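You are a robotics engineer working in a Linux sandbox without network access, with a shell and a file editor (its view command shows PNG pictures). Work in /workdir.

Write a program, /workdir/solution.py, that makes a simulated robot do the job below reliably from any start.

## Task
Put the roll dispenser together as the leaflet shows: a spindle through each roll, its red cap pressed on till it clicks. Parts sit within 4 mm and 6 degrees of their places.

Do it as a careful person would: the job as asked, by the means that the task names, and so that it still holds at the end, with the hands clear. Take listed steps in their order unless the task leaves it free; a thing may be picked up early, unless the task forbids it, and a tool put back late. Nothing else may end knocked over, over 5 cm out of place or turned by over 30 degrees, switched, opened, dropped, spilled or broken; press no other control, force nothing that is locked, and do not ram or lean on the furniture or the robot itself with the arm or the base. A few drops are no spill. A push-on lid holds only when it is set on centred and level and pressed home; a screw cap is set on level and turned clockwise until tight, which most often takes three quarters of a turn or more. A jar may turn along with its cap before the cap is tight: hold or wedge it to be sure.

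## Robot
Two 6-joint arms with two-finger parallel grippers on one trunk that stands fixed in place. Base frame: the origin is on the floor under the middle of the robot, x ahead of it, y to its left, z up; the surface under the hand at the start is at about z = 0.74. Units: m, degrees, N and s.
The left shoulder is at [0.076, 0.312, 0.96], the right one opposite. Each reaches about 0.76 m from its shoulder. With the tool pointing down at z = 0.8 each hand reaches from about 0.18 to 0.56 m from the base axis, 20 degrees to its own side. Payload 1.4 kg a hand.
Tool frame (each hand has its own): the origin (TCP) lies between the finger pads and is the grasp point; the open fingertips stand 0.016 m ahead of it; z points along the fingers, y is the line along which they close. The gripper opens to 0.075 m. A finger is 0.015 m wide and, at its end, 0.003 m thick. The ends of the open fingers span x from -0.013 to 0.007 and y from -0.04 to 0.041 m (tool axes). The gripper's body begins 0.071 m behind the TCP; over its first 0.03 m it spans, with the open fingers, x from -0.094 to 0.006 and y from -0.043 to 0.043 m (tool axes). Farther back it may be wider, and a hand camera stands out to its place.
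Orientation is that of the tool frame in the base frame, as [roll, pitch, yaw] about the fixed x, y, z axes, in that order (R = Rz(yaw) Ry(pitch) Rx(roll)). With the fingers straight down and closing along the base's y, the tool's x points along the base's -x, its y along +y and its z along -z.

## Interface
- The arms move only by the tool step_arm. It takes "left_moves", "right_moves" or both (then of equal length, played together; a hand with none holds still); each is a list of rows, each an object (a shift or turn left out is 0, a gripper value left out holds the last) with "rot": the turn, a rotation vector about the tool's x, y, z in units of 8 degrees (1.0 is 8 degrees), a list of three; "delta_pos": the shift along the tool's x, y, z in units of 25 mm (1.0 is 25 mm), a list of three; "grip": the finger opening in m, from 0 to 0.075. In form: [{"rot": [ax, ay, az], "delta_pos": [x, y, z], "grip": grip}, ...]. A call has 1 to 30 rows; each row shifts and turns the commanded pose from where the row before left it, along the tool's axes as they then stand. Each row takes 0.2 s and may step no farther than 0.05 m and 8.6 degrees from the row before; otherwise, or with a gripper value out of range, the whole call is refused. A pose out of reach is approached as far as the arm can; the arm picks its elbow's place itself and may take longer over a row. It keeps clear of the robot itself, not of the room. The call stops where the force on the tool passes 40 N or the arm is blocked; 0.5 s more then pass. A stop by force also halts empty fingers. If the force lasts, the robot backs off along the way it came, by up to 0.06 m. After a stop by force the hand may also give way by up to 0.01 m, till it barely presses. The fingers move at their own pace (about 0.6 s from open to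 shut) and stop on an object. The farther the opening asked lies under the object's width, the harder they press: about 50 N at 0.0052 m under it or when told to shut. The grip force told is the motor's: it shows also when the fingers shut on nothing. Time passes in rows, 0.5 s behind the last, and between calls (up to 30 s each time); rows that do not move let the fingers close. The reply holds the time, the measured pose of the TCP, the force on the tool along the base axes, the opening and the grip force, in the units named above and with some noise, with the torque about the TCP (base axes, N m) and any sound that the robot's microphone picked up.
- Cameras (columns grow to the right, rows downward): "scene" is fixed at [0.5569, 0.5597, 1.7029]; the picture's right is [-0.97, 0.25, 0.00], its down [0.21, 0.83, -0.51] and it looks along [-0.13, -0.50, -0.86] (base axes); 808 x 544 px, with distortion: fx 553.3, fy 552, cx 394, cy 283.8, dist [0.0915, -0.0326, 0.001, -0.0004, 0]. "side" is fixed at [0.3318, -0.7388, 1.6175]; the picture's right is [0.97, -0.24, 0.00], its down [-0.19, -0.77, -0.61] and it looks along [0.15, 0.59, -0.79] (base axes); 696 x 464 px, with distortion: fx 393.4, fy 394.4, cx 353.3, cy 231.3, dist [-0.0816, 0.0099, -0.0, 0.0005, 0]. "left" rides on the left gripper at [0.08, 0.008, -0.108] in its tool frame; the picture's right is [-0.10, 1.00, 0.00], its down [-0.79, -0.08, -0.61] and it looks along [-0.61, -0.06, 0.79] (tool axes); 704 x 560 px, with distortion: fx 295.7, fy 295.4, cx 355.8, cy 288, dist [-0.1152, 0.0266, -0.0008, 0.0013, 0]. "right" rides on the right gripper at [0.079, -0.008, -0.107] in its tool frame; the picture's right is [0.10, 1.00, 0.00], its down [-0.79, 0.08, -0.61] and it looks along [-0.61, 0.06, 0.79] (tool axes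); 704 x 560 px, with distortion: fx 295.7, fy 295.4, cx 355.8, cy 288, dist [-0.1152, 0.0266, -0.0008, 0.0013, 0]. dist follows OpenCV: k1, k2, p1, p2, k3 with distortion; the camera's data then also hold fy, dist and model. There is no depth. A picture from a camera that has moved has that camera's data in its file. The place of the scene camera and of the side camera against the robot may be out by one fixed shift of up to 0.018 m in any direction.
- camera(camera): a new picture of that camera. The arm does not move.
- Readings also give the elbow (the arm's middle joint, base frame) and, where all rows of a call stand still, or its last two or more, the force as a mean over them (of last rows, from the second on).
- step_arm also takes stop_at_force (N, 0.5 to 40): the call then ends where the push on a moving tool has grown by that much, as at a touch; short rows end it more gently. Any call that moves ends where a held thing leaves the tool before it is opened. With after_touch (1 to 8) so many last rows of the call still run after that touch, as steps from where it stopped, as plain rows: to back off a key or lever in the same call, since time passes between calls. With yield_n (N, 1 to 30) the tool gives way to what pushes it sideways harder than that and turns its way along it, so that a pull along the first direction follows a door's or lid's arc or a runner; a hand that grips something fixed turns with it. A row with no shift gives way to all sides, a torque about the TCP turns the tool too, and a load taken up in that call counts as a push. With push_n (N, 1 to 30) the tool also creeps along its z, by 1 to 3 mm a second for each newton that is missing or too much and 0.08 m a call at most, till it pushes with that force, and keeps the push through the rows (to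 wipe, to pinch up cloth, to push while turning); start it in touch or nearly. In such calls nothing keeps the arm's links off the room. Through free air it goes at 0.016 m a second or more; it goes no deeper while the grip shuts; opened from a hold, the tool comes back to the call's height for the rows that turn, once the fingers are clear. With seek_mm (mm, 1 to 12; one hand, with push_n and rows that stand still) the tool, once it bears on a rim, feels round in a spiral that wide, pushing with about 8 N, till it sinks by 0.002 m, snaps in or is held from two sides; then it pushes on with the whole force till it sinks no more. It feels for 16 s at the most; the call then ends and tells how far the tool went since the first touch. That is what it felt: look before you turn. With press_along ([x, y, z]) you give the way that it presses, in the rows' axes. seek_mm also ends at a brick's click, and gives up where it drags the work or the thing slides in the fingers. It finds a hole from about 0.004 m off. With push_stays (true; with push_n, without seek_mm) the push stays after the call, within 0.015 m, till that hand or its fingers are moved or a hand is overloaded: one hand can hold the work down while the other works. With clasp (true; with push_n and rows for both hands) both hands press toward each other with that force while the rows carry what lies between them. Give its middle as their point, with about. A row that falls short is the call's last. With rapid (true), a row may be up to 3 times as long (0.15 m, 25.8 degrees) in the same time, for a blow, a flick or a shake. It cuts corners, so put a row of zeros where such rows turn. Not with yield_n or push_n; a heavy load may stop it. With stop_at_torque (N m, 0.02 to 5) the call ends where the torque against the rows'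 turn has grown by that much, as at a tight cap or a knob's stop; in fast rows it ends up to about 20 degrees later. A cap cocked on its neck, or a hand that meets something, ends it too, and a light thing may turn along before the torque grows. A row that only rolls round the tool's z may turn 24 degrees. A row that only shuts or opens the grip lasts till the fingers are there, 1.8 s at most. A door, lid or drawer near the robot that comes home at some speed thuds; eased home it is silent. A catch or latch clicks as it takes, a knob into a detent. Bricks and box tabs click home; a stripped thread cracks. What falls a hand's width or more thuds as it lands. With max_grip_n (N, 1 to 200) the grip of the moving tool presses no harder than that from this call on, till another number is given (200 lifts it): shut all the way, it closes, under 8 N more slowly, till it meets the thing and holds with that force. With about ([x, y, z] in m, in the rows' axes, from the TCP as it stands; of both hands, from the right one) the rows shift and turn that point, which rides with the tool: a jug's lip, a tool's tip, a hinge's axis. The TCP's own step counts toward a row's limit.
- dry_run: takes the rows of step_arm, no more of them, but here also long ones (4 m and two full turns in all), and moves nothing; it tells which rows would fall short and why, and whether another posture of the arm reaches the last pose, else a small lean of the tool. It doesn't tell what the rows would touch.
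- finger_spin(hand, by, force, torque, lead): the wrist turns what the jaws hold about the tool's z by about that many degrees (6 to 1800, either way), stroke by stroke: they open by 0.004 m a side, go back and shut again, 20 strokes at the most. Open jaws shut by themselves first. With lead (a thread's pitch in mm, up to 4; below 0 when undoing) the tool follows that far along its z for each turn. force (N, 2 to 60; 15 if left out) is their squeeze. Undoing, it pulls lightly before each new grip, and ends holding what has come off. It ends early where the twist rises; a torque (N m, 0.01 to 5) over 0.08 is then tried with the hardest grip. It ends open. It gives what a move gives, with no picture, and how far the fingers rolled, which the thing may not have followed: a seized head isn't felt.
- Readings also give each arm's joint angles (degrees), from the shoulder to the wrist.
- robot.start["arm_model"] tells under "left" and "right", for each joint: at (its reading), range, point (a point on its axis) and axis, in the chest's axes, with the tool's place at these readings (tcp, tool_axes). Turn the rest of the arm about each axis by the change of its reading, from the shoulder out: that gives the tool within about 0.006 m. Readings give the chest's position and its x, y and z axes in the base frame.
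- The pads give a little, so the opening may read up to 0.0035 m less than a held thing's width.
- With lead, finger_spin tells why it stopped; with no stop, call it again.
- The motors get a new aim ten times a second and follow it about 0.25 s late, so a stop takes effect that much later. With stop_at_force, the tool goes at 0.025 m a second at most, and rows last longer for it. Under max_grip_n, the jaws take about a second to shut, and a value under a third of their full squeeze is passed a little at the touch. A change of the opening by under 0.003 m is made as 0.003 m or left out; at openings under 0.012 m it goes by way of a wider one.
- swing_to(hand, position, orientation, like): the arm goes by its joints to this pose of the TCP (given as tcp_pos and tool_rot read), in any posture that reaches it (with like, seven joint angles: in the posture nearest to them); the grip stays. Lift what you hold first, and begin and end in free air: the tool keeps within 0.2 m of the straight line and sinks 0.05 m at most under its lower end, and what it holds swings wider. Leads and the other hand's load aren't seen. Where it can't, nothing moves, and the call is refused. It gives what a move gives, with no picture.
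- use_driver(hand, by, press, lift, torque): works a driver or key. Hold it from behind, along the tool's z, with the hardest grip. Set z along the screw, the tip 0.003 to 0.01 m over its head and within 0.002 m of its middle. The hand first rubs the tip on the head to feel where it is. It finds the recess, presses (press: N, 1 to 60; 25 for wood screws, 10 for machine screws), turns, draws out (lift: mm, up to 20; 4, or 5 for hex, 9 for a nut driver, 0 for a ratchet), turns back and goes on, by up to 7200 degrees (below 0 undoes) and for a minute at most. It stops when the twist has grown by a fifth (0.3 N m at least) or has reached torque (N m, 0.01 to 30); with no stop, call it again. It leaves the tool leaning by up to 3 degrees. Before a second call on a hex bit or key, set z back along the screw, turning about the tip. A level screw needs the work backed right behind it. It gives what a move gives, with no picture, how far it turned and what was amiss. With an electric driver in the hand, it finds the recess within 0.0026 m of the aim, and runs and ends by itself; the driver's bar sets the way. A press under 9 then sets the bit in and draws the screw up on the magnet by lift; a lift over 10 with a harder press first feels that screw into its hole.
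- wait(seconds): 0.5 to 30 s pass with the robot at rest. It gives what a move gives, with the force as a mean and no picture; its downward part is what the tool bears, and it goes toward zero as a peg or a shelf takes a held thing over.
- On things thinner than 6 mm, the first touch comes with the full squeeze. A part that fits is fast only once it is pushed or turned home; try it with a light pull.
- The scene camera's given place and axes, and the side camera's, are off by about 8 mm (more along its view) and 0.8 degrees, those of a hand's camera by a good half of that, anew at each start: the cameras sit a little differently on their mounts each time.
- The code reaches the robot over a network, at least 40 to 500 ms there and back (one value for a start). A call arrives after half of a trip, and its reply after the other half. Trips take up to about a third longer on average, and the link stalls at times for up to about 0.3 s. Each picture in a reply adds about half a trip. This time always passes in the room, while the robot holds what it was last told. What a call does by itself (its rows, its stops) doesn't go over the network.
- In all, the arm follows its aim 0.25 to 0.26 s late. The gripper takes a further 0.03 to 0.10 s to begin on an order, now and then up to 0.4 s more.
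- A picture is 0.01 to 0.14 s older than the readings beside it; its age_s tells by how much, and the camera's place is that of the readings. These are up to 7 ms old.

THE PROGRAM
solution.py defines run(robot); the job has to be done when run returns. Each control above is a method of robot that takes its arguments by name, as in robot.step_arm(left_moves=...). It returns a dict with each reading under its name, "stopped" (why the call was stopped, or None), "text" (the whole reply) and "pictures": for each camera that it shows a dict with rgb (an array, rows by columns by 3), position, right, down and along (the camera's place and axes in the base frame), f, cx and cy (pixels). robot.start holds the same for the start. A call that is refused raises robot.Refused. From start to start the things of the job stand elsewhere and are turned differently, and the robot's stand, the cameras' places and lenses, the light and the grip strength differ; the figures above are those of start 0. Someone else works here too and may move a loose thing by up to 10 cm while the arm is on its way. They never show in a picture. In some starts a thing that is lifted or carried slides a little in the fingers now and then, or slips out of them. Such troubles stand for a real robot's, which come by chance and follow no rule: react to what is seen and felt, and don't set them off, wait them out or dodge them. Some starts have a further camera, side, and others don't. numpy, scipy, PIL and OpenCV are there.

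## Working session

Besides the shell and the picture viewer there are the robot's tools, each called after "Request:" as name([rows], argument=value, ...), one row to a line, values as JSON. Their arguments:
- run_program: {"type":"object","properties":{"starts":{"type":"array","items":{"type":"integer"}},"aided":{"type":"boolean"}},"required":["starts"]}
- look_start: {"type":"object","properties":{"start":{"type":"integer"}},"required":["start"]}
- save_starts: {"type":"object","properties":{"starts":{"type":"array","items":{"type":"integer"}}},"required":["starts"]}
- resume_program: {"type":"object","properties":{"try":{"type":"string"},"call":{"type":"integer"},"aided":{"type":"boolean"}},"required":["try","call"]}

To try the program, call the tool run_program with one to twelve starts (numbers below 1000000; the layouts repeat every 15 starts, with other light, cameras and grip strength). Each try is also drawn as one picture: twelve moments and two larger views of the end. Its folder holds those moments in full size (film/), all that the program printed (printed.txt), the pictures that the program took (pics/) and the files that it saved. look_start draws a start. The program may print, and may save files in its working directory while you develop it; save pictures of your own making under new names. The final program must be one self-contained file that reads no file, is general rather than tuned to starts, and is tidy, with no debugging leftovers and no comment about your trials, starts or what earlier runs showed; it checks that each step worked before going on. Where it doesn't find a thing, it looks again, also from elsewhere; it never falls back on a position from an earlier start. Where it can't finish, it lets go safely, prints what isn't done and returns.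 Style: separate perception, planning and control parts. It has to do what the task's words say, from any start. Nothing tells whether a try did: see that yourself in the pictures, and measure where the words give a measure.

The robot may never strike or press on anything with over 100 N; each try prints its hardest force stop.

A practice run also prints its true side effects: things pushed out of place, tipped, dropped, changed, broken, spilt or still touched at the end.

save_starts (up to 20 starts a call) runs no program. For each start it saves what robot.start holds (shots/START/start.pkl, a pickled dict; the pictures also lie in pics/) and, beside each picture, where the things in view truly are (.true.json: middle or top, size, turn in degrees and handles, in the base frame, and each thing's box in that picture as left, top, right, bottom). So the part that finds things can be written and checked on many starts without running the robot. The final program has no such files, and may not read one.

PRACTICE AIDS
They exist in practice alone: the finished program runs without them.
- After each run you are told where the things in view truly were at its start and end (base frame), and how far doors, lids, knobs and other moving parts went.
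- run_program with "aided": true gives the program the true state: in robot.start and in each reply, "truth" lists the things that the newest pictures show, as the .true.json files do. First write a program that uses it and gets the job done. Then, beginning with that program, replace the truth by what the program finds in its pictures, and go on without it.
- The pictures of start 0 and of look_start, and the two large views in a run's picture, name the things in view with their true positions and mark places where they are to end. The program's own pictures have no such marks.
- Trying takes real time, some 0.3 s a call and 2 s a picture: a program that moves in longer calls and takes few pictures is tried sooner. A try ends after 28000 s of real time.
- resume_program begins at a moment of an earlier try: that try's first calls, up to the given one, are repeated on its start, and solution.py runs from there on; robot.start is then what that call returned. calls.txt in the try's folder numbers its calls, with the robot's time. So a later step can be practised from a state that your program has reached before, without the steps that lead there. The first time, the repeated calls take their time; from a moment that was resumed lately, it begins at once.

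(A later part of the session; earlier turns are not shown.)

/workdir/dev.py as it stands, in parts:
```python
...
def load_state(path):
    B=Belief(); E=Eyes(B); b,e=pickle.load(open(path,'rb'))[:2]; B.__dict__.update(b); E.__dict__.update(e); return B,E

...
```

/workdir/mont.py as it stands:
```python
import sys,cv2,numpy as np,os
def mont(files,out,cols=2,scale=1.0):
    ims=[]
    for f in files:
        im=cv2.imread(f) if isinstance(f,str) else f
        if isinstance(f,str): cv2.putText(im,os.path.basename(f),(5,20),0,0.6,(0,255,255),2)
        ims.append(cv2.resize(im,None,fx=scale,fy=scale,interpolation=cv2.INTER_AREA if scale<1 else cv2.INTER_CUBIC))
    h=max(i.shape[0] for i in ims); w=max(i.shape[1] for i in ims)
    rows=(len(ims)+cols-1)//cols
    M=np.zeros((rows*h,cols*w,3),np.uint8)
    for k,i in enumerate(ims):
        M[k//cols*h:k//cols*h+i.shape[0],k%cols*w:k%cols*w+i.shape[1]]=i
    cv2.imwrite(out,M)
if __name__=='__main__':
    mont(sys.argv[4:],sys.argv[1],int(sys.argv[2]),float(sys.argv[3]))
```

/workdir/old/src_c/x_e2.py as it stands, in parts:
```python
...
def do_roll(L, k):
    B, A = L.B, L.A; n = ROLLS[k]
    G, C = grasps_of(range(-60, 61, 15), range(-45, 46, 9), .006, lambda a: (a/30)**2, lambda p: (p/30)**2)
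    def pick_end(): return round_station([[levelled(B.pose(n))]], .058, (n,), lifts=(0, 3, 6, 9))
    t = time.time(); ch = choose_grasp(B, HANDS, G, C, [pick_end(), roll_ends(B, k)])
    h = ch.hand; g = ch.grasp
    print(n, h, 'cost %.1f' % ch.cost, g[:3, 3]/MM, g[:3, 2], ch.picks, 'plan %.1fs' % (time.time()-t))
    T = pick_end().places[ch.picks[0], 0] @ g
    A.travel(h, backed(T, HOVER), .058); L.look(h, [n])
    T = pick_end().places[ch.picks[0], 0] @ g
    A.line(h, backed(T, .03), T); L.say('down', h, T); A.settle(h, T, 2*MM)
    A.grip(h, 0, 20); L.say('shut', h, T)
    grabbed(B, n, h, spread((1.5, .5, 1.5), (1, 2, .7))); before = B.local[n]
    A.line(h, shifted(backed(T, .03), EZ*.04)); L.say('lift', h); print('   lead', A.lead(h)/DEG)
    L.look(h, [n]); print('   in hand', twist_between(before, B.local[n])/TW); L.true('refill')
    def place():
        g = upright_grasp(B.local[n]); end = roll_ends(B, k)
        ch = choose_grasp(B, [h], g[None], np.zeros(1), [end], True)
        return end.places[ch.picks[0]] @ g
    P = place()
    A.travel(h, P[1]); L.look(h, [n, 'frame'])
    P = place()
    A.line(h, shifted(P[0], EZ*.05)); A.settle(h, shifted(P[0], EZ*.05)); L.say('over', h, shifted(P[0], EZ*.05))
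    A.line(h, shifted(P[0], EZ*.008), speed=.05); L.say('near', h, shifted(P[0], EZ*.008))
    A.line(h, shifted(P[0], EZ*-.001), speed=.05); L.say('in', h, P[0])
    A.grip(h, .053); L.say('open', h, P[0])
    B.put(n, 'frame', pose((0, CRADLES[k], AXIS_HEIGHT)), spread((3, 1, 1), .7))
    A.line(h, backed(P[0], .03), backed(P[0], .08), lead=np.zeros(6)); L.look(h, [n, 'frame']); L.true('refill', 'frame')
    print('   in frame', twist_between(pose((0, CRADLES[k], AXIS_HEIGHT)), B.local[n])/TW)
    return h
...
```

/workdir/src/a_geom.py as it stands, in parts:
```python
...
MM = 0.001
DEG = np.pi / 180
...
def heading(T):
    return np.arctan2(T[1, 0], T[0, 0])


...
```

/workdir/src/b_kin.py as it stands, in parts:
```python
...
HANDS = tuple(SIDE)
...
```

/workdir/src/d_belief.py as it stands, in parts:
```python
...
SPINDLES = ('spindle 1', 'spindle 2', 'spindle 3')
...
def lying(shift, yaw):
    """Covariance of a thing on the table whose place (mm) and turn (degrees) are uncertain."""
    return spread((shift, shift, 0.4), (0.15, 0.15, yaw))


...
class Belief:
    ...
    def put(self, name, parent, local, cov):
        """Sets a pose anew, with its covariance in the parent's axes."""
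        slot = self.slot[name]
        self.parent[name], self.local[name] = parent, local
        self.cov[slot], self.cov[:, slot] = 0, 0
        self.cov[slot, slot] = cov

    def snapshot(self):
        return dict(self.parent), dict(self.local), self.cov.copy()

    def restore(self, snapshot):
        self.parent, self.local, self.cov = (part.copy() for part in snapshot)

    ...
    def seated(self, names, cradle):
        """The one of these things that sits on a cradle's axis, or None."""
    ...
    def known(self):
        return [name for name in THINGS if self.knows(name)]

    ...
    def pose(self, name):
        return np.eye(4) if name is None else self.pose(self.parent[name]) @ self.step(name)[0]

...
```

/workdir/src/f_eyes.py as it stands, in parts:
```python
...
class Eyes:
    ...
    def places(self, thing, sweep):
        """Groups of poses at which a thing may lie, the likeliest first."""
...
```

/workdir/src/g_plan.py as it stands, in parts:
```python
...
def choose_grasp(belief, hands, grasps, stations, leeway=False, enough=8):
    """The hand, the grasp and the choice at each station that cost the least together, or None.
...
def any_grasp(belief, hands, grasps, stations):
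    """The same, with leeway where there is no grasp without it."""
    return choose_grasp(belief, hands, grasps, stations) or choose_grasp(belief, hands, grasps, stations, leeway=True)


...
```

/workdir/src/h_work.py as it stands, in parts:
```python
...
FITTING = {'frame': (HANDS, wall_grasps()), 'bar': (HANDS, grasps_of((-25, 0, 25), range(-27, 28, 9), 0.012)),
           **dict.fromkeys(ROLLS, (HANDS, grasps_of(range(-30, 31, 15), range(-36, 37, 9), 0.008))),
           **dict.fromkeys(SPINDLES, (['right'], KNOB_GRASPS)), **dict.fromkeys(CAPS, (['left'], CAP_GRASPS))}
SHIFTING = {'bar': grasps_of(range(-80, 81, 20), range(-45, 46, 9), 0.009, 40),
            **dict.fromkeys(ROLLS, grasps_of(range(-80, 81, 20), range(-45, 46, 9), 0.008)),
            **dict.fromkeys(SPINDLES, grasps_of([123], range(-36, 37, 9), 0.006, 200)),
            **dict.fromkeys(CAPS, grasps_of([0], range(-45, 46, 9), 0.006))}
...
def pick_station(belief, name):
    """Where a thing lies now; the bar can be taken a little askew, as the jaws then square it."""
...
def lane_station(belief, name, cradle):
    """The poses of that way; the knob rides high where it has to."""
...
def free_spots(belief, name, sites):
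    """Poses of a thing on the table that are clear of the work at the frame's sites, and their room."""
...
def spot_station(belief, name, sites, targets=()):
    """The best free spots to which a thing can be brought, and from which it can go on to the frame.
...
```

```bash
cd /workdir; grep -n "====\|TROUBLE\|PULL\|LOOK" runs/034_start119/trace.txt | cut -c1-210 | sed -n 1,75p
```

```text
2:2 LOOK scene by look_from_afar 2.2s frame:13,11,0/1 rest:10,6,0/0 white:19,23,0/0 bar:11,5,0/0 s1:9,6,0/0 s2:9,6,0/0 s3:10,6,0/0 c1:13,12,0/168 c3:12,13,-1/0
3:3 LOOK side by look_from_afar 2.0s frame:11,10,0/1 rest:10,7,0/0 green:10,9,0/0 white:17,22,0/0 brown:11,10,0/0 bar:10,6,0/0 s1:9,7,0/0 s2:9,7,0/0 s3:10,8,0/0 c1:12,12,0/168 c2:11,10,0/2 c3:11,14,-1/0
5:5 LOOK right by survey 2.3s frame:13,6,0/1 rest:12,4,0/0 green:12,6,0/0 white:20,16,0/0 brown:13,6,0/0 bar:12,3,0/0 s1:11,5,0/0 s2:12,4,1/0 s3:13,5,1/0
7:7 LOOK right by survey 2.2s frame:14,5,0/1 rest:13,4,0/0 green:13,5,0/0 white:16,6,0/0 brown:14,7,0/0 bar:13,3,0/0 s2:13,4,0/0 s3:13,5,1/0 c1:16,8,0/167 c2:15,7,0/1 c3:15,9,-1/0
9:9 LOOK left by survey 1.7s frame:13,6,0/0 white:16,7,0/0 brown:13,7,0/0 c1:15,7,0/168 c2:14,8,0/0 c3:14,9,-1/0
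12:12 LOOK left by survey 1.4s frame:12,6,0/1 white:14,8,0/0 brown:11,7,0/0 c1:12,8,0/168 c2:11,8,0/0 c3:12,9,-1/0
14:14 LOOK scene by look_from_afar 1.5s frame:12,6,0/1 rest:12,4,0/0 white:13,8,0/0 bar:12,3,0/0 s1:11,4,0/0 s2:11,4,0/0 s3:12,5,0/0 c1:12,8,0/168 c3:11,9,-1/0
15:15 LOOK side by look_from_afar 1.4s frame:12,6,0/1 rest:12,4,0/0 green:11,5,0/0 white:13,8,0/0 brown:11,7,0/0 bar:12,3,0/0 s1:11,4,0/0 s2:11,4,0/0 s3:12,5,0/0 c1:12,8,0/168 c2:11,8,0/0 c3:11,9,-1/0
16:==== place_frame() after call 15 t51
17:==== place_frame() after call 15 t51
19:17 LOOK right by confirm 1.2s frame:12,5,0/1 rest:12,3,0/0 green:11,4,0/0 brown:11,6,0/0
27:25 LOOK right by lay_down 1.5s rest:12,3,0/0 green:12,1,0/1 s1:11,4,1/1 s2:12,3,0/0 s3:12,3,0/0
32:30 LOOK right by confirm 1.1s rest:11,2,0/0 green:12,1,0/0 bar:12,1,0/0 s1:11,3,1/0 s2:11,2,0/0 s3:12,3,0/0
33:==== place_frame() after call 30 t92
35:32 LOOK right by confirm 1.6s frame:11,4,0/1 rest:11,2,0/0 white:13,5,0/0 s2:11,3,1/0 s3:13,2,0/0
47:44 LOOK right by confirm 1.9s frame:10,3,0/0 rest:11,3,0/0 green:12,2,0/0 white:12,6,0/0 brown:10,6,0/0 bar:12,2,0/0 s1:11,5,1/0 s2:11,4,1/0 s3:13,3,0/0
48:==== seat_roll(0,) after call 44 t115
50:46 LOOK right by confirm 1.1s rest:11,3,0/0 green:12,2,0/0 bar:12,2,0/0 s1:11,4,1/0 s2:11,3,1/0 s3:12,3,0/0
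56:52 LOOK right by line_up 1.3s frame:10,4,0/0 green:10,5,-1/0
63:59 LOOK right by confirm 1.3s frame:10,4,0/0 green:11,5,0/0 brown:10,6,0/0
64:==== seat_roll(1,) after call 59 t139
66:61 LOOK left by confirm 1.1s white:11,7,0/0 brown:9,6,0/0 c1:11,7,0/169 c3:9,8,0/0
74:69 LOOK left by line_up 1.9s frame:10,4,0/0 rest:11,3,0/0 green:10,4,0/0 white:10,3,1/0 bar:11,2,0/0 s1:11,5,1/0 s2:11,4,1/0 s3:10,6,0/0
78:73 LOOK left by line_up 1.8s frame:10,4,0/0 rest:11,3,0/0 green:10,4,0/0 white:9,3,1/1 bar:11,2,0/0 s1:11,5,1/0 s2:11,4,1/0 s3:10,6,1/0
87:82 LOOK left by confirm 1.6s frame:10,4,0/0 rest:11,3,0/0 green:10,3,0/0 white:11,5,0/0 bar:11,2,0/0 s1:11,5,1/0 s2:10,4,1/0 s3:10,7,1/0
88:==== adjust('green roll', 0) after call 82 t176
91:85 LOOK right by confirm 1.2s frame:10,4,0/0 green:10,4,0/0 white:10,4,0/0 brown:9,6,0/0
99:93 LOOK right by confirm 1.5s frame:10,4,0/0 green:10,5,0/0 white:10,4,0/0 brown:9,6,0/0
100:==== seat_roll(2,) after call 93 t194
103:96 LOOK left by confirm 1.2s frame:10,4,0/0 green:10,5,0/0 white:10,4,0/0 brown:9,6,0/0 c2:10,6,0/0
110:103 LOOK left by line_up 1.9s frame:10,4,0/0 rest:11,4,0/0 green:10,4,0/0 white:9,3,0/0 brown:9,3,0/0 bar:12,2,0/1 s1:10,5,1/0 s2:10,5,1/0 s3:10,8,1/0
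117:110 LOOK left by confirm 2.0s frame:10,4,0/0 rest:11,4,0/0 green:10,4,0/0 white:10,3,0/0 brown:9,3,-1/0 bar:11,2,0/1 s1:10,5,1/0 s2:10,5,1/0 s3:10,8,1/0
118:==== fit_spindle() after call 110 t220
120:112 LOOK right by confirm 1.0s rest:11,3,0/0 bar:11,3,0/1 s1:11,4,1/0 s2:10,4,1/0 s3:11,4,0/0
127:119 LOOK left by line_up 2.0s frame:9,4,0/0 rest:11,2,0/1 green:9,4,0/0 white:9,3,0/0 brown:9,2,-1/0 bar:11,3,0/1 s1:11,4,1/2 s2:10,4,1/1 s3:10,3,0/0
130:122 LOOK left by line_up 1.9s frame:9,4,0/0 rest:11,2,0/1 green:9,4,0/0 white:9,3,0/0 brown:9,3,-1/0 bar:11,3,0/1 s1:12,4,2/2 s2:10,4,1/1 s3:10,3,0/0
132:124 LOOK left by line_up 1.6s frame:9,4,0/0 rest:11,3,0/1 green:9,4,0/0 white:9,3,0/0 brown:9,3,-1/0 s1:12,2,0/2 s2:10,4,1/1 s3:10,4,0/0 c2:8,6,0/0
147:PULL spindle 1 0.045
152:144 LOOK right by confirm 5.2s frame:9,3,0/0 rest:11,3,0/1 green:8,4,0/0 brown:9,3,-1/0 bar:12,3,0/1 s2:10,5,1/1 s3:10,4,0/1 ['MISSED', 'spindle 1']
153:145 LOOK scene by <genexpr> 1.1s frame:9,4,1/0 rest:11,3,0/1 brown:9,3,0/0 bar:12,3,0/1 s2:11,4,0/1 s3:11,4,0/1 ['MISSED', 'spindle 1']
154:146 LOOK side by <genexpr> 2.7s frame:9,4,0/0 rest:11,3,0/1 green:8,5,0/0 white:8,3,0/1 bar:12,3,0/1 s2:11,4,0/1 s3:11,5,0/0 c1:10,7,0/169 c2:8,7,0/0 c3:8,8,0/0 ['MISSED', 'spindle 1']
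158:151 LOOK right by look_at 5.2s frame:9,3,0/0 rest:11,3,0/1 green:8,5,-1/0 white:8,4,0/1 brown:9,4,0/0 s2:11,4,0/1 s3:11,4,0/0 ['MISSED', 'spindle 1']
159:==== fit_spindle() after call 151 t295
161:153 LOOK right by confirm 0.9s rest:11,3,0/1 bar:12,3,0/1 s2:11,4,0/1 s3:11,4,0/0
168:160 LOOK right by lay_down 0.7s c1:10,8,0/173 c3:8,8,0/0
173:165 LOOK right by confirm 0.7s s2:7,5,-1/-4 c1:12,8,-1/174 c2:10,6,0/0 c3:9,7,0/0
176:168 LOOK left by confirm 0.7s s2:8,6,-1/-4 c1:11,7,0/175 c2:10,6,0/0 c3:9,7,0/0
183:175 LOOK left by lay_down 0.5s c1:10,6,0/177 c2:9,6,0/0 c3:9,7,0/0
188:180 LOOK left by confirm 0.8s s2:10,6,-1/-1 c2:10,5,0/0
191:183 LOOK left by confirm 0.7s s2:10,5,-1/-1 c2:10,5,0/0 c3:10,6,0/0
197:189 LOOK left by lay_down 0.5s c1:11,5,0/177 c2:10,5,0/0 c3:10,6,0/0
202:194 LOOK left by confirm 0.6s s2:9,6,-1/-2 c1:10,5,0/177 c2:9,5,0/0 c3:10,6,0/0
204:196 LOOK left by confirm 0.6s s2:9,6,-1/-2 c1:10,5,0/178 c2:9,5,0/0 c3:10,6,0/0
210:202 LOOK left by lay_down 0.6s c2:9,5,0/0 c3:10,6,0/0
215:207 LOOK left by confirm 0.9s s2:10,5,-1/-1 c2:10,4,0/0
216:TROUBLE Trouble('the spindles cannot be brought to the frame') ['attempt', 'method', 'fit_spindle', 'choose_part']
220:211 LOOK scene by take_stock 1.9s frame:10,2,1/0 rest:11,1,0/1 brown:10,2,0/0 bar:12,1,0/0 s3:11,2,0/0 c1:11,5,-1/178 c3:10,5,0/0
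221:212 LOOK side by take_stock 1.6s frame:10,2,0/0 rest:12,1,0/1 green:9,3,-1/0 white:9,2,0/1 brown:10,2,0/0 bar:12,0,0/0 s2:10,5,-1/-1 s3:12,2,0/0 c1:11,5,-1/178 c2:10,5,0/0 c3:10,5,0/0
222:==== fit_spindle() after call 212 t384
224:214 LOOK left by confirm 0.7s s2:10,5,-1/-1 c2:10,5,0/0
231:221 LOOK left by lay_down 0.5s c1:11,5,-1/178 c2:10,5,0/0 c3:10,5,0/0
236:226 LOOK left by confirm 0.6s s2:10,5,-1/0 c1:12,4,-1/178 c2:11,4,0/0 c3:12,5,0/0
239:229 LOOK left by confirm 0.7s s2:10,5,-1/0 c2:11,4,0/0 c3:12,5,0/0
245:235 LOOK left by lay_down 0.5s c1:12,5,-1/178 c2:11,4,0/0 c3:12,5,0/0
250:240 LOOK left by confirm 0.8s s2:11,6,-1/0 c2:11,5,0/0
252:242 LOOK left by confirm 0.7s s2:11,6,-1/0 c2:11,5,0/0
259:249 LOOK left by lay_down 0.6s c1:12,5,-1/178 c2:11,5,0/0 c3:11,5,0/0
264:254 LOOK left by confirm 0.7s s2:10,6,-1/0 c1:11,5,-1/178 c2:10,5,0/0 c3:11,5,0/0
266:256 LOOK left by confirm 0.6s s2:10,6,-1/0 c1:11,5,-1/178 c2:10,5,0/0 c3:11,5,0/0
273:263 LOOK left by lay_down 0.6s c1:12,5,-1/178 c2:10,5,0/0 c3:11,5,0/0
278:268 LOOK left by confirm 0.8s s2:9,6,-1/-1 c1:11,5,-1/179 c2:10,5,0/0 c3:11,5,0/0
279:TROUBLE Trouble('the spindles cannot be brought to the frame') ['attempt', 'method', 'fit_spindle', 'choose_part']
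283:272 LOOK scene by take_stock 2.0s frame:10,2,0/0 rest:12,1,0/0 brown:10,2,0/0 bar:12,1,0/0 s3:12,2,0/0 c1:11,5,-1/179 c3:11,5,0/0
284:273 LOOK side by take_stock 1.6s frame:11,2,0/0 rest:12,1,0/0 green:10,3,-1/0 white:10,2,0/0 brown:11,2,-1/0 bar:12,1,0/0 s2:9,6,-1/-1 s3:12,3,0/0 c1:11,5,-1/179 c2:10,5,-1/0 c3:11,5,0/0
285:==== fit_spindle() after call 273 t459
```

View /workdir/runs/034_start119/film.png

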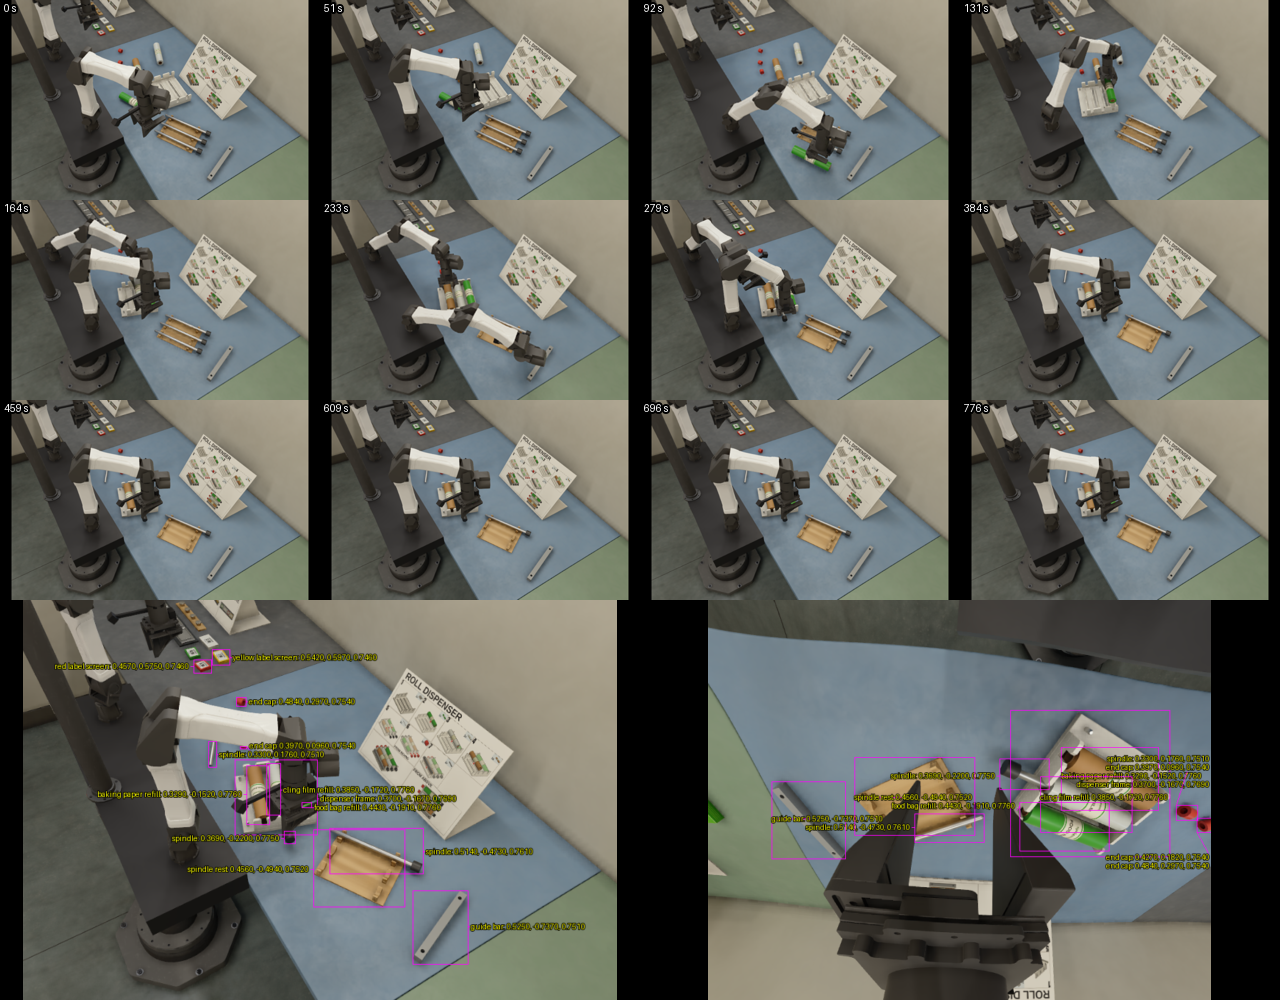

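```bash
cd /workdir; cat src/g_plan.py
```

```text
# ======================================================================================
# Planning: clearance and ways through the air
# ======================================================================================
FAR = 0.03
HAND_BALLS = ((-0.044, 0, -0.08), (0.06, 0, -0.11))


@functools.lru_cache(maxsize=None)
def hand_skin():
    """Points on the shut hand, the way that each goes as it opens, and the margin that each keeps."""
    shape = gripper_shape(20)
    fine, coarse = shape.skin(5 * MM), shape.skin(16 * MM)
    points = np.vstack([fine[fine[:, 2] > -0.025], coarse[coarse[:, 2] <= -0.025]])
    points = np.vstack([points[shape.distance(points) > -1 * MM], WRIST_IN_TOOL])
    way = np.outer(np.sign(points[:, 1]) * (points[:, 2] > -0.06), EY / 2)
    return points - 0.02 * way, way, np.r_[0.007 * ramp(-points[:-1, 2], 0.0, 0.07), 0.055]


@functools.lru_cache(maxsize=None)
def thing_skin(shape):
    return shape.skin(0.016 if min(shape.high - shape.low) > 0.05 else 0.01)


class Space:
    """The table, the known things and the other arm at each of the given postures, as obstacles for one hand."""

    def __init__(self, belief, hand, skip=(), postures=()):
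        self.belief, self.hand, other = belief, hand, OTHER[hand]
        solids = [(belief.shapes[name], belief.pose(name), 0.015 if name == 'leaflet' else 0.0)
                  for name in belief.known() if name not in skip and belief.parent[name] != hand]
        solids.append((mount_shape(), np.eye(4), 0.0))
        solids += [(belief.gripper(other), belief.tool_at(other, q), 0.008) for q in postures]
        self.arm = np.reshape([belief.balls(other, q) for q in postures], (-1, 3))
        self.hands = np.reshape([apply(belief.tool_at(other, q), HAND_BALLS) for q in postures], (-1, 3))
        self.solids = [(shape, inverse(T), margin) for shape, T, margin in solids]
        boxes = np.array([apply(T, lattice(*zip(s.low - margin, s.high + margin))) for s, T, margin in solids])
        self.lows, self.highs = boxes.min(1), boxes.max(1)

    def gaps(self, poses, points, margins=0.0, table=1.0, far=FAR):
        """For each pose, how far its points stay from everything (far at most); table scales the height."""
        poses = np.reshape(poses, (-1, 4, 4))
        world = poses[:, :3, :3] @ points.T + poses[:, :3, 3:]
        margins = np.broadcast_to(margins, len(points))
        gaps = np.minimum((world[:, 2] - TABLE - margins).min(1) * table, far)
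        low, high = world - margins - far, world + margins + far
        overlap = (low.min((0, 2)) < self.highs) & (high.max((0, 2)) > self.lows)
        for k in np.flatnonzero(overlap.all(1)):
            shape, back, margin = self.solids[k]
            near = ((low < self.highs[k, :, None]) & (high > self.lows[k, :, None])).all(1) & (gaps[:, None] > 0)
            which, point = np.nonzero(near)
            if len(which):
                distances = shape.distance(apply(back, world[which, :, point]))
                np.minimum.at(gaps, which, distances - margins[point] - margin)
        for centre in self.arm:
            if norm(np.clip(centre, low.min((0, 2)), high.max((0, 2))) - centre) < ARM_RADIUS:
                gaps = np.minimum(gaps, (norm(world - centre[:, None], axis=1) - margins).min(1) - ARM_RADIUS - 0.01)
        return gaps

    def hand_gaps(self, tools, opening, table=1.0, far=FAR):
        points, way, margins = hand_skin()
        return self.gaps(tools, points + opening * way, margins, table, far)

    def moving_gaps(self, joints, opening):
        """The same at these joint angles, for the hand, what it holds, and its arm against the other one."""
        belief, load = self.belief, self.belief.load(self.hand)
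        tools = np.array([belief.tool_at(self.hand, q) for q in joints])
        gaps = self.hand_gaps(tools, opening)
        if load:
            gaps = np.minimum(gaps, self.gaps(tools @ belief.local[load], thing_skin(belief.shapes[load])))
        arms = np.array([belief.balls(self.hand, q) for q in joints])
        apart = norm(arms[:, :, None] - np.vstack([self.arm, self.hands]), axis=3).min((1, 2), initial=1.0)
        return np.minimum(gaps, apart - 2 * ARM_RADIUS - 0.01)


def joint_line(a, b, step=4 * DEG):
    return np.linspace(a, b, int(np.abs((b - a) * (1.3, 1.3, 1, 1, 1, 0.7)).max() / step) + 2)[1:]


def plan_way(belief, hand, goal, opening):
    """Joint angles to go through toward the goal, over the things; None if there is no clear way."""
    space, start = Space(belief, hand, postures=[belief.joints(OTHER[hand])]), belief.joints(hand)

    def raised(q, angle):
        q = q + np.array([0, -1.2, 0.2, 1, 0, 0]) * angle * DEG
        q[3] = min(q[3], JOINT_HIGH[3] - 3 * DEG + belief.local[f'joints {hand}'][3])
        return q
    ends, best = space.moving_gaps([start, goal], opening), (-np.inf, None)
    if ends[1] < min(ends[0], 0):
        return None
    for up, down in sorted(itertools.product((0, 3, 6, 10, 16, 26), repeat=2), key=sum):
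        corners = [start] + [raised(q, angle) for q, angle in ((start, up), (goal, down)) if angle] + [goal]
        way = np.vstack([joint_line(a, b) for a, b in zip(corners, corners[1:])])
        steps = np.arange(len(way))
        needed = np.minimum(np.minimum(ends[0] + 2 * MM * steps, ends[1] + 2 * MM * steps[::-1]) - 3 * MM, 0.025)
        found = space.moving_gaps(way, opening)
        if (found >= needed).all():
            return corners[1:]
        if (found >= np.minimum(needed, 0.008)).all() and (found - needed).min() > best[0]:
            best = (found - needed).min(), corners[1:]
    return best[1]


def plan_view(belief, hands, targets, rays, distances, postures=()):
    """A hand and a pose of its tool from which its camera sees the targets, the first along one of the rays."""
    rolls = np.array([turn(EZ * roll * DEG) for roll in range(0, 360, 20)])
    aims = np.array([facing(unit((u, v, 1))).T for u, v in ((0, -0.5), (0, -0.25), (0.5, -0.45), (-0.5, -0.45))])
    turns = np.array([facing(ray) for ray in rays])[:, None, None] @ rolls[:, None] @ aims
    turns = turns.reshape(len(rays), -1, 3, 3)
    cameras = np.tile(np.eye(4), (len(distances), *turns.shape[:2], 1, 1))
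    cameras[..., :3, :3] = turns
    cameras[..., :3, 3] = targets[0] - np.multiply.outer(distances, rays)[:, :, None]
    cameras = cameras.reshape(-1, 4, 4)
    points = (targets - cameras[:, None, :3, 3]) @ cameras[:, :3, :3]
    u, v = np.abs(points[..., 0] / points[..., 2]), points[..., 1] / points[..., 2]
    hidden = (points[..., 2] < 0.05) | (u > 1.05) | (v < -0.9) | (v > np.maximum(u - 0.5, -0.2))
    entries = []
    for hand in hands:
        tools = cameras @ inverse(belief.local[f'camera {hand}'])
        q, room = belief.joints_for(hand, tools)
        costs = 6 * hidden.mean(1) + 2 * ramp(room, 12 * DEG, 2 * DEG) + 0.5 * norm(q - belief.joints(hand), axis=1)
        space = Space(belief, hand, postures=postures)
        for k in [k for k in np.argsort(costs) if room[k] > 2 * DEG][:150]:
            if space.moving_gaps([q[k]], OPEN)[0] > 0.025:
                entries.append((costs[k], hand, tools[k]))
                break
    return min(entries, key=lambda entry: entry[0])[1:] if entries else None


def facing(ray):
    """A rotation that turns z into the ray."""
    side = unit(np.cross(ray, EX if abs(ray[0]) < 0.8 else EY))
    return np.c_[side, np.cross(ray, side), ray]


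def downward(azimuths, tilts):
    """Rays that slant down by these tilts from the vertical, toward these azimuths."""
    return np.array([turn(EZ * azimuth) @ turn(EY * -tilt * DEG) @ -EZ for azimuth in azimuths for tilt in tilts])


# ======================================================================================
# Planning: grasps
# ======================================================================================
def grasp_pose(along, pitch, flip, depth):
    """The tool in the frame of a long thing that it takes from above; the pitch leans it toward +x."""
    R = turn(EY * pitch) @ turn(EZ * np.pi * flip) @ TOOL_DOWN
    return pose(EX * along - R[:, 2] * depth, R)


def backed(tool, distance):
    """The tool drawn back along its fingers."""
    return tool @ pose(EZ * -distance)


HOVER = 0.065
# One end of a transfer: its choices, each a row of poses of the thing (the first is where the fingers
# close or open), what each choice costs, the fingers' opening, and what may be touched.
Station = namedtuple('Station', 'places costs opening skip')
Grasps = namedtuple('Grasps', 'poses costs')
Choice = namedtuple('Choice', 'cost hand grasp picks')


def tools_at(station, grasps):
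    """Tool poses by grasp, choice and step; the last two steps lead away along the fingers."""
    tools = station.places @ np.reshape(grasps, (-1, 1, 1, 4, 4))
    return np.concatenate([tools, backed(tools[:, :, :1], 0.03), backed(tools[:, :, :1], HOVER)], 2)


def reach_costs(belief, hand, tools, leeway):
    room = belief.joints_for(hand, tools)[1].min(-1) + leeway * 2.5 * DEG
    return np.where(room > 2 * DEG, 2 * ramp(room, 10 * DEG, 2 * DEG) ** 2, np.inf)


def cheapest(space, station, tools, costs, limit, leeway):
    """The cost and number of the station's best choice, with its clearance counted in."""
    best, order = (np.inf, None), np.argsort(costs)
    for batch in np.split(order, range(6, len(order), 6)):
        batch = batch[costs[batch] < min(limit, best[0] - 0.5)]
        if not len(batch):
            break
        gaps = space.hand_gaps(tools[batch, 0], station.opening, 2.5, 0.008) + leeway * 2 * MM
        for k, gap in sorted(zip(batch, gaps), key=lambda entry: costs[entry[0]] + narrowness(entry[1])):
            if costs[k] + narrowness(gap) < min(limit, best[0]):
                gap = min(gap, space.hand_gaps(tools[k, 1:], station.opening, 2.5, 0.008).min() + leeway * 2 * MM)
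                best = min(best, (costs[k] + narrowness(gap), k), key=lambda entry: entry[0])
    return best


def narrowness(gap):
    return 3 * ramp(gap, 6.5 * MM, 1.5 * MM) ** 2 if gap > 1.5 * MM else np.inf


def choose_grasp(belief, hands, grasps, stations, leeway=False, enough=8):
    """The hand, the grasp and the choice at each station that cost the least together, or None.

    With leeway, the margins that a first plan keeps may be used up.
    """
    entries, best = [], Choice(np.inf, None, None, None)
    tools = [tools_at(station, grasps.poses) for station in stations]
    for hand in hands:
        costs = [station.costs + reach_costs(belief, hand, T, leeway) for station, T in zip(stations, tools)]
        spaces = [Space(belief, hand, station.skip) for station in stations]
        bounds = grasps.costs + sum(c.min(1) for c in costs)
        entries += [(bounds[g], g, hand, costs, spaces) for g in np.flatnonzero(np.isfinite(bounds))]
    for total, g, hand, costs, spaces in sorted(entries, key=lambda entry: entry[0])[:80]:
        enough -= best.hand is not None
        if total >= best.cost - 0.1 or enough < 0:
            break
        picks = []
        for station, T, c, space in zip(stations, tools, costs, spaces):
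            if total < best.cost:
                total -= c[g].min()
                cost, k = cheapest(space, station, T[g], c[g], best.cost - total, leeway)
                total, picks = total + cost, picks + [k]
        if total < best.cost:
            best = Choice(total, hand, grasps.poses[g], picks)
    return best if best.hand else None


def any_grasp(belief, hands, grasps, stations):
    """The same, with leeway where there is no grasp without it."""
    return choose_grasp(belief, hands, grasps, stations) or choose_grasp(belief, hands, grasps, stations, leeway=True)


def one_grasp(grasp):
    return Grasps(grasp[None], np.zeros(1))


def keep_grasp(belief, hand, grasp, stations):
    return choose_grasp(belief, [hand], one_grasp(grasp), stations, leeway=True)


def grasps_of(alongs, pitches, depth, along_unit=30):
    """All grasps at these places (mm) and pitches (degrees); those in the middle and upright cost least."""
    table = lattice(alongs, pitches, (0, 1))
    poses = np.array([grasp_pose(along * MM, pitch * DEG, flip, depth) for along, pitch, flip in table])
    return Grasps(poses, (table[:, 0] / along_unit) ** 2 + (table[:, 1] / 30) ** 2)


def usual_grasps(grasps):
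    """The cheapest grasp of each orientation."""
    poses = grasps.poses[np.argsort(grasps.costs)]
    return poses[np.sort(np.unique(poses[:, :3, :3].round(3) + 0.0, axis=0, return_index=True)[1])]


def round_station(rows, costs, opening, skip, most_lean, lifts=(0,)):
    """Any of these rows of poses, with the hand leaning sideways by up to so many degrees, if need be a little high."""
    table = lattice(range(len(rows)), np.linspace(-1, 1, 2 * (most_lean // 6) + 1) * most_lean, lifts)
    places = [shifted(np.array(rows[int(k)]) @ spun(EX * lean * DEG), EZ * lift * MM) for k, lean, lift in table]
    extra = 2 * (table[:, 1] / max(most_lean, 1)) ** 2 + (table[:, 2] / 4) ** 2
    return Station(np.array(places), np.array(costs)[table[:, 0].astype(int)] + extra, opening, skip)


def upright_grasp(local):
    """The tool as seen from the round thing in it, rolled about the thing's axis till it stands above."""
    grasp = inverse(local)
    return spun(EX * -np.arctan2(grasp[1, 2], -grasp[2, 2])) @ grasp
```

```bash
cd /workdir; cat > t81.py <<'E'
from dev import *
for step in (110,151):
    B,E=load_state(f'runs/034_start119/step{step}.pkl')
    print('step',step,'frame',B.pose('frame')[:3,3]/MM,heading(B.pose('frame'))/DEG,'joints',B.local['joints right']/DEG)
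    for name in SPINDLES:
        if B.parent[name]=='frame': continue
        c=choose_grasp(B,*FITTING[name],[pick_station(B,name)]); print(name,'pick alone',c and round(c.cost,2))
        for cr in range(3):
            if B.seated(SPINDLES,cr): continue
            st=lane_station(B,name,cr)
            a=choose_grasp(B,*FITTING[name],[st]); b=choose_grasp(B,*FITTING[name],[pick_station(B,name),st])
            print('  cradle',cr,'lane',a and round(a.cost,2),'both',b and round(b.cost,2))
E
python3 t81.py
```

```text
step 110 frame [ 379.55 -163.03  740.29] -108.23583826047508 joints [ 0.    0.48  0.51 -3.94  1.46  3.15]
spindle 1 pick alone 5.07
  cradle 0 lane 0.31 both 5.66
  cradle 1 lane 0.0 both 5.38
  cradle 2 lane 0.08 both 5.92
spindle 2 pick alone None
  cradle 0 lane 0.31 both None
  cradle 1 lane 0.0 both None
  cradle 2 lane 0.08 both None
spindle 3 pick alone None
  cradle 0 lane 0.31 both None
  cradle 1 lane 0.0 both None
  cradle 2 lane 0.08 both None
step 151 frame [ 378.7  -163.57  740.45] -108.17961562736474 joints [ 0.09  0.45  0.55 -4.13  1.47  3.31]
spindle 2 pick alone None
  cradle 0 lane 0.3 both None
  cradle 2 lane 0.09 both None
spindle 3 pick alone None
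  cradle 0 lane 0.3 both None
  cradle 2 lane 0.09 both None
```

```bash
cd /workdir; cat > t82.py <<'E'
from dev import *
B,E=load_state(f'runs/034_start119/step151.pkl')
name='spindle 2'; frame=B.pose('frame')
for n in B.known(): print(n,(B.pose(n)[:3,3]/MM).round(),round(heading(B.pose(n))/DEG),end='; ')
print(); print(B.table_top)
targets=[lane_station(B,name,0)]
spots,gap=free_spots(B,name,[frame]); print(len(spots),'free')
st=spot_station(B,name,[frame],targets)
n=len(st.places)//7
c=any_grasp(B,HANDS,SHIFTING[name],[pick_station(B,name),st]); print('choice',c.cost,c.hand,c.picks,st.places[c.picks[1],0][:3,3],heading(st.places[c.picks[1],0])/DEG)
def onward(T):
    before=B.snapshot(); B.put(name,None,T,lying(3,2))
    r=choose_grasp(B,*FITTING[name],[pick_station(B,name),targets[0]]); p=choose_grasp(B,*FITTING[name],[pick_station(B,name)]); B.restore(before); return r and round(r.cost,1), p and round(p.cost,1)
for k in range(n):
    T=st.places[k*7+3,0]; one=st._replace(places=st.places[k*7:k*7+7],costs=st.costs[k*7:k*7+7]*0)
    a=any_grasp(B,HANDS,SHIFTING[name],[pick_station(B,name),one])
    print((T[:2,3]/MM).round(),round(heading(T)/DEG),'cost %.1f'%st.costs[k*7+3],'shift',a and round(a.cost,1),'onward',onward(T))
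E
time python3 t82.py
```

```text
leaflet [ 720. -321.  740.] -89; frame [ 379. -164.  740.] -108; rest [ 467. -491.  740.] -59; green roll [ 451. -186.  775.] -108; white roll [ 393. -169.  776.] -108; brown roll [ 338. -148.  776.] -108; bar [ 537. -734.  751.] 21; spindle 1 [ 393. -172.  776.] -108; spindle 2 [ 473. -500.  761.] -59; spindle 3 [ 525. -469.  761.] -60; cap 1 [494. 304. 754.] 108; cap 2 [435. 188. 754.] -63; cap 3 [492. 305. 754.] -61; 
(array([ 0.18, -0.82]), array([1.01, 0.39]))
90 free
choice 7.9510765041401745 right [np.int64(21), np.int64(17)] [0.25 0.12 0.75] 90.0
[250. 150.] 90 cost 6.4 shift 1.9 onward (None, None)
[310. 120.] 60 cost 6.6 shift 1.9 onward (None, None)
[250. 120.] 90 cost 6.6 shift 1.3 onward (None, None)
[250.  90.] 90 cost 7.4 shift 1.1 onward (None, None)
[310.  90.] 60 cost 7.8 shift 1.3 onward (None, None)
[ 580. -390.] 120 cost 6.5 shift 5.1 onward (np.float64(2.0), np.float64(1.6))
[250. 180.] 90 cost 6.5 shift 2.8 onward (None, None)
[310. 150.] 60 cost 6.7 shift 3.0 onward (None, None)
[ 580. -270.] 90 cost 5.4 shift 3.4 onward (np.float64(2.3), np.float64(2.0))
[ 580. -240.] 90 cost 5.9 shift 2.9 onward (np.float64(2.7), np.float64(2.1))
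[ 580. -420.] 120 cost 6.0 shift 5.2 onward (np.float64(1.4), np.float64(1.1))
[ 580. -270.] -90 cost 5.4 shift 2.7 onward (np.float64(1.8), np.float64(1.2))
[ 580. -300.] -90 cost 6.0 shift 3.7 onward (np.float64(2.0), np.float64(1.4))
[ 580. -300.] 90 cost 5.9 shift 3.9 onward (np.float64(2.0), np.float64(1.4))
[ 580. -360.] -60 cost 7.2 shift 3.3 onward (None, None)
[ 580. -210.] 90 cost 6.6 shift None onward (np.float64(3.7), np.float64(3.2))
[ 580. -390.] -60 cost 6.2 shift None onward (None, None)
[ 580. -210.] -120 cost 6.7 shift None onward (np.float64(0.9), np.float64(0.3))
[ 580. -180.] -120 cost 7.5 shift None onward (np.float64(2.3), np.float64(0.3))
[580. 180.] -30 cost 6.9 shift None onward (None, None)
[580. 180.] 150 cost 6.9 shift None onward (None, None)
[520. 210.] 150 cost 7.2 shift None onward (None, None)
[520. 210.] -30 cost 7.2 shift None onward (None, None)
[580. 210.] 30 cost 7.6 shift None onward (None, None)
[520. 240.] 0 cost 7.8 shift None onward (None, None)
[490. 240.] 0 cost 7.8 shift None onward (None, None)
[460. 240.] 180 cost 7.8 shift None onward (np.float64(2.6), np.float64(2.3))
[490. 240.] 180 cost 7.8 shift None onward (np.float64(3.0), np.float64(2.7))
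[580. 210.] -150 cost 16.9 shift None onward (None, np.float64(0.6))
real	0m4.766s
user	0m5.163s
sys	0m0.151s
```

```bash
cd /workdir; cat rl.py; cat src/e_view.py | sed -n 75,210p; grep -n "def spindle_shape" -A14 src/c_shape.py
```

```text
# replay a look: rl.py run call [who] ; draws before/after
from dev import *
run,call=sys.argv[1],int(sys.argv[2]); who=sys.argv[3].split(',') if len(sys.argv)>3 else True
d=glob.glob(f'runs/{run}*')[0]
def entry(d,call):
    f=open(d+'/log.pkl','rb')
    for k in range(call+1): e=pickle.load(f)
    return e
name,kw,r=entry(d,call); cam=kw['camera']; p=r['pictures'][cam]
B,E=load_state(f'{d}/pre{call}.pkl'); wanted=pickle.load(open(f'{d}/pre{call}.pkl','rb'))[-1]
wanted=os.environ["W"].split(",") if "W" in os.environ else wanted
chatty(E,who)
t=time.time(); seen=E.see(cam,p,None,wanted); print(seen,'%.1f'%(time.time()-t))
for n in B.children('frame'): print(n,B.local[n][:3,3]/MM)
cv2.imwrite('v/a.png',drawn(B,E,cam,p,z=float(os.environ.get('Z',1.6))))

    def redness(self, pixels):
        return self.red[self.index(pixels)] + 1

    def sample(self, pixels):
        pixels = pixels.astype(np.float32)
        return cv2.remap(self.contrast, pixels, None, cv2.INTER_LINEAR, borderMode=cv2.BORDER_REPLICATE)


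class Fitter:
    """Finds the pose, in the camera's frame, that lays a shape's edges on those of a picture."""

    def __init__(self, view, shape, others=()):
        self.view, self.shape, self.others = view, shape, others
        self.random, self.whole = np.random.default_rng(0), 1

    def in_plain_view(self, points):
        plain = self.view.shows(self.view.project(points))
        for shape, other in self.others:
            back = inverse(other)
            plain &= ~shape.hides(apply(back, points), back[:3, 3], 2 * MM)
        return plain

    def shows_patch(self, T, number):
        points, colour = self.shape.patches[number]
        pixels = self.view.project(apply(T, points))
        return (self.view.suits(pixels, colour) * self.view.shows(pixels)).mean() > 0.4

    def visible(self, T):
        """The edges that neither point at the camera nor lie behind other things."""
        eye = inverse(T)[:3, 3]
        edges = self.shape.outline(eye)
        keep = norm(np.cross(edges.tangent, unit(edges.point - eye)), axis=1) > 0.3
        self.whole = keep.sum()
        for shape, other in self.others:
            back = inverse(other)
            keep[keep] = ~shape.hides(apply(back @ T, edges.point[keep]), back[:3, 3], 0.0)
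        return subset(edges, keep & (apply(T, edges.point)[:, 2] > 0.03))

    def laid(self, edges, T):
        """Pixels, outward normals, the pixels' change with a twist, and pixels to a metre."""
        points = apply(T, edges.point)
        pixels = self.view.project(points)
        lens = (self.view.project(points[:, None] + 1e-5 * np.eye(3)) - pixels[:, None]).transpose(0, 2, 1) / 1e-5
        along = unit(np.einsum('nij,nj->ni', lens, edges.tangent @ T[:3, :3].T))
        normals = along[:, ::-1] * (-1, 1)
        facing = np.einsum('ni,nij,nj->n', normals, lens, edges.outward @ T[:3, :3].T)
        J = np.concatenate([lens, np.cross((points - T[:3, 3])[:, None], lens)], 2)
        return pixels, normals * np.where(facing < 0, -1, 1)[:, None], J, self.view.focus[0] / points[:, 2]

    def scatter(self, T, cov):
        """Tries many poses drawn from the prior, in ever narrower rounds, by the colours along the outline.

        Points that alone pin down some way of moving, as at the end of a long thing, weigh the more.
        """
        view, edges = self.view, self.visible(T)
        edges = subset(edges, (np.abs(view.project(apply(T, edges.point)) - view.centre) < view.size * 0.6).all(1))
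        rim = edges.outward.any(1)
        edges = subset(edges, np.argsort(self.random.random(len(rim)) * np.where(rim, 1, 3))[:180])
        if len(edges.point) < 8:
            return T
        rim = edges.outward.any(1)
        values, vectors = np.linalg.eigh(cov)
        root = vectors * np.sqrt(np.maximum(values, 0))
        centre, width = np.zeros(6), 1.3
        for _ in range(6):
            pixels, normals, J, scale = self.laid(edges, nudged(T, root @ centre))
            across = np.einsum('ni,nik->nk', normals, J @ root)
            blur = width * np.percentile(norm(across, axis=1), 80)
            if blur < 0.9:
                break
            weight = (across @ np.linalg.inv(across.T @ across + 30 * np.eye(6)) * across).sum(1)
            weight = 0.6 * weight / weight.sum() + 0.4 / len(weight)
            draws = self.random.normal(size=(1500 if blur > 6 else 500, 6)) * width
            tried = pixels + (draws @ (J @ root).reshape(-1, 6).T).reshape(len(draws), -1, 2)
            step = normals * np.clip(np.minimum(blur / 2, 4 * MM * scale), 2, 8)[:, None]
            gain = rim * (view.suits(tried - step, edges.colour) - view.suits(tried + step, edges.colour))
            if blur < 8:
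                jump = np.abs(view.sample(tried + 1.2 * normals) - view.sample(tried - 1.2 * normals)).sum(2)
                gain = gain + 0.6 * jump / (jump + 15)
            score = (gain * view.shows(tried)) @ weight - 0.002 * ((centre + draws) ** 2).sum(1)
            best = np.argsort(-score)[:8]
            best = best[norm((tried[best] - tried[best[0]]).mean(1), axis=1) < blur / 2]
            centre, width = centre + draws[best].mean(0), width * 0.42
        return nudged(T, root @ centre)

    def find_edges(self, edges, pixels, normals, reach):
        """How far along each normal the likeliest edge lies, and how clear it is."""
        offsets = np.arange(-reach - 1, reach + 1.01, 0.5)
        line = pixels[:, None] + normals[:, None] * offsets[:, None]
        aside = (normals[:, ::-1] * (1, -1))[:, None]
        profile = sum(self.view.sample(line + k * aside) for k in (-1, 0, 1)) / 3
        slope = norm(profile[:, 2:] - profile[:, :-2], axis=2)
        middle, line, offsets = slope[:, 1:-1], line[:, 2:-2], offsets[2:-2]
        colour, step = edges.colour[:, None], 2 * normals[:, None]
        sides = self.view.suits(line - step, colour) - self.view.suits(line + step, colour)
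        score = middle / (middle + 4) * (1 + 0.7 * sides * edges.outward.any(1)[:, None])
        peaks = (middle >= slope[:, 2:]) & (middle > slope[:, :-2]) & (middle > 1.8)
        score *= np.exp(-(offsets / reach) ** 2) * peaks
        rows, best = np.arange(len(pixels)), score.argmax(1)
        a, b, c = (slope[rows, best + k] for k in range(3))
        fraction = 0.25 * (a - c) / np.minimum(a - 2 * b + c, -1e-6)
        return offsets[best] + fraction, (score.max(1) > 0) * np.minimum(b / 6, 1)

    def fit(self, expected, cov, floor=spread(0.25, 0.1)):
        """The sighting nearest to the expected pose, or None where too little of the shape is in view."""
        cov = cov + spread(0.3, 0.15)
        T, stiffness = self.scatter(expected, cov), np.linalg.inv(cov)
        for turn_number, reach in enumerate((4, 3, 2, 2)):
            if turn_number % 2 == 0:
                edges = self.visible(T)
                edges = subset(edges, self.view.shows(self.view.project(apply(T, edges.point))))
                if len(edges.point) < 10:
                    return None
            pixels, normals, J, scale = self.laid(edges, T)
            J = np.einsum('ni,nik->nk', normals, J)
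            offsets, clear = self.find_edges(edges, pixels, normals, reach)
            noise = 0.5 * np.sqrt(max(1.0, clear.sum() / 50))
            step, strayed = np.zeros(6), twist_between(expected, T)
            for _ in range(5):
                weight = clear / (1 + ((offsets - J @ step) / (0.35 * reach)) ** 2) ** 2 / noise ** 2
                step = np.linalg.solve(J.T * weight @ J + stiffness, J.T * weight @ offsets - stiffness @ strayed)
            T = nudged(T, step)
        misses, rim = offsets - J @ step, edges.outward.any(1)
        swell = rim * np.hypot(0.3, 0.25 * MM * scale)
        packed = np.linalg.qr(np.c_[J, swell, misses] * np.sqrt(weight)[:, None], mode='r')[:6]
        A, bias, rest = packed[:, :6], packed[:, 6], packed[:, 7]
        whiten = np.linalg.inv(np.linalg.cholesky(np.eye(6) + np.outer(bias, bias) + A @ floor @ A.T))
        hits = (clear > 0) & (np.abs(misses) < 1.1)
        inside = self.view.suits(pixels - 2.5 * normals, edges.colour)[rim]
        ends = hits[rim & (np.abs(J[:, :3] @ T[:3, 0]) > 0.35 * scale)]
        return Sighting(T, whiten @ A, whiten @ rest, len(hits), hits.mean(), inside.mean() if rim.any() else 0.0,
                        (clear * hits).sum() - 0.6 * (~hits).sum(), len(hits) / self.whole,
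                        ends.mean() if len(ends) >= 8 else 1.0)


207:def spindle_shape():
208-    shape = with_spindle(Shape(), np.eye(4))
209-    return shape.patch(range(-125, 101, 25), [0], [0], GREY).patch((117, 127), (-7, 7), [0], DARK).done()
210-
211-
212-def cap_shape():
213-    """x points out of the bore."""
214-    profile = [(-12, 0), (-12, 12), (-10.2, 13.8), (12, 13.8), (12, 0)]
215-    return Shape().turned([(x, r, RED) for x, r in profile]).patch((-8, 8), (-9, 0, 9), [0], RED).done()
216-
217-
218-def bar_shape():
219-    shape = Shape(4.0).hull(lattice((-110, 110), (-10, 10), (-11, 11)), GREY)
220-    for x, side in itertools.product((-0.09, 0.09), (1, -1)):
221-        hole = pose((x, 0, 0), turn(EY * side * np.pi / 2))
```

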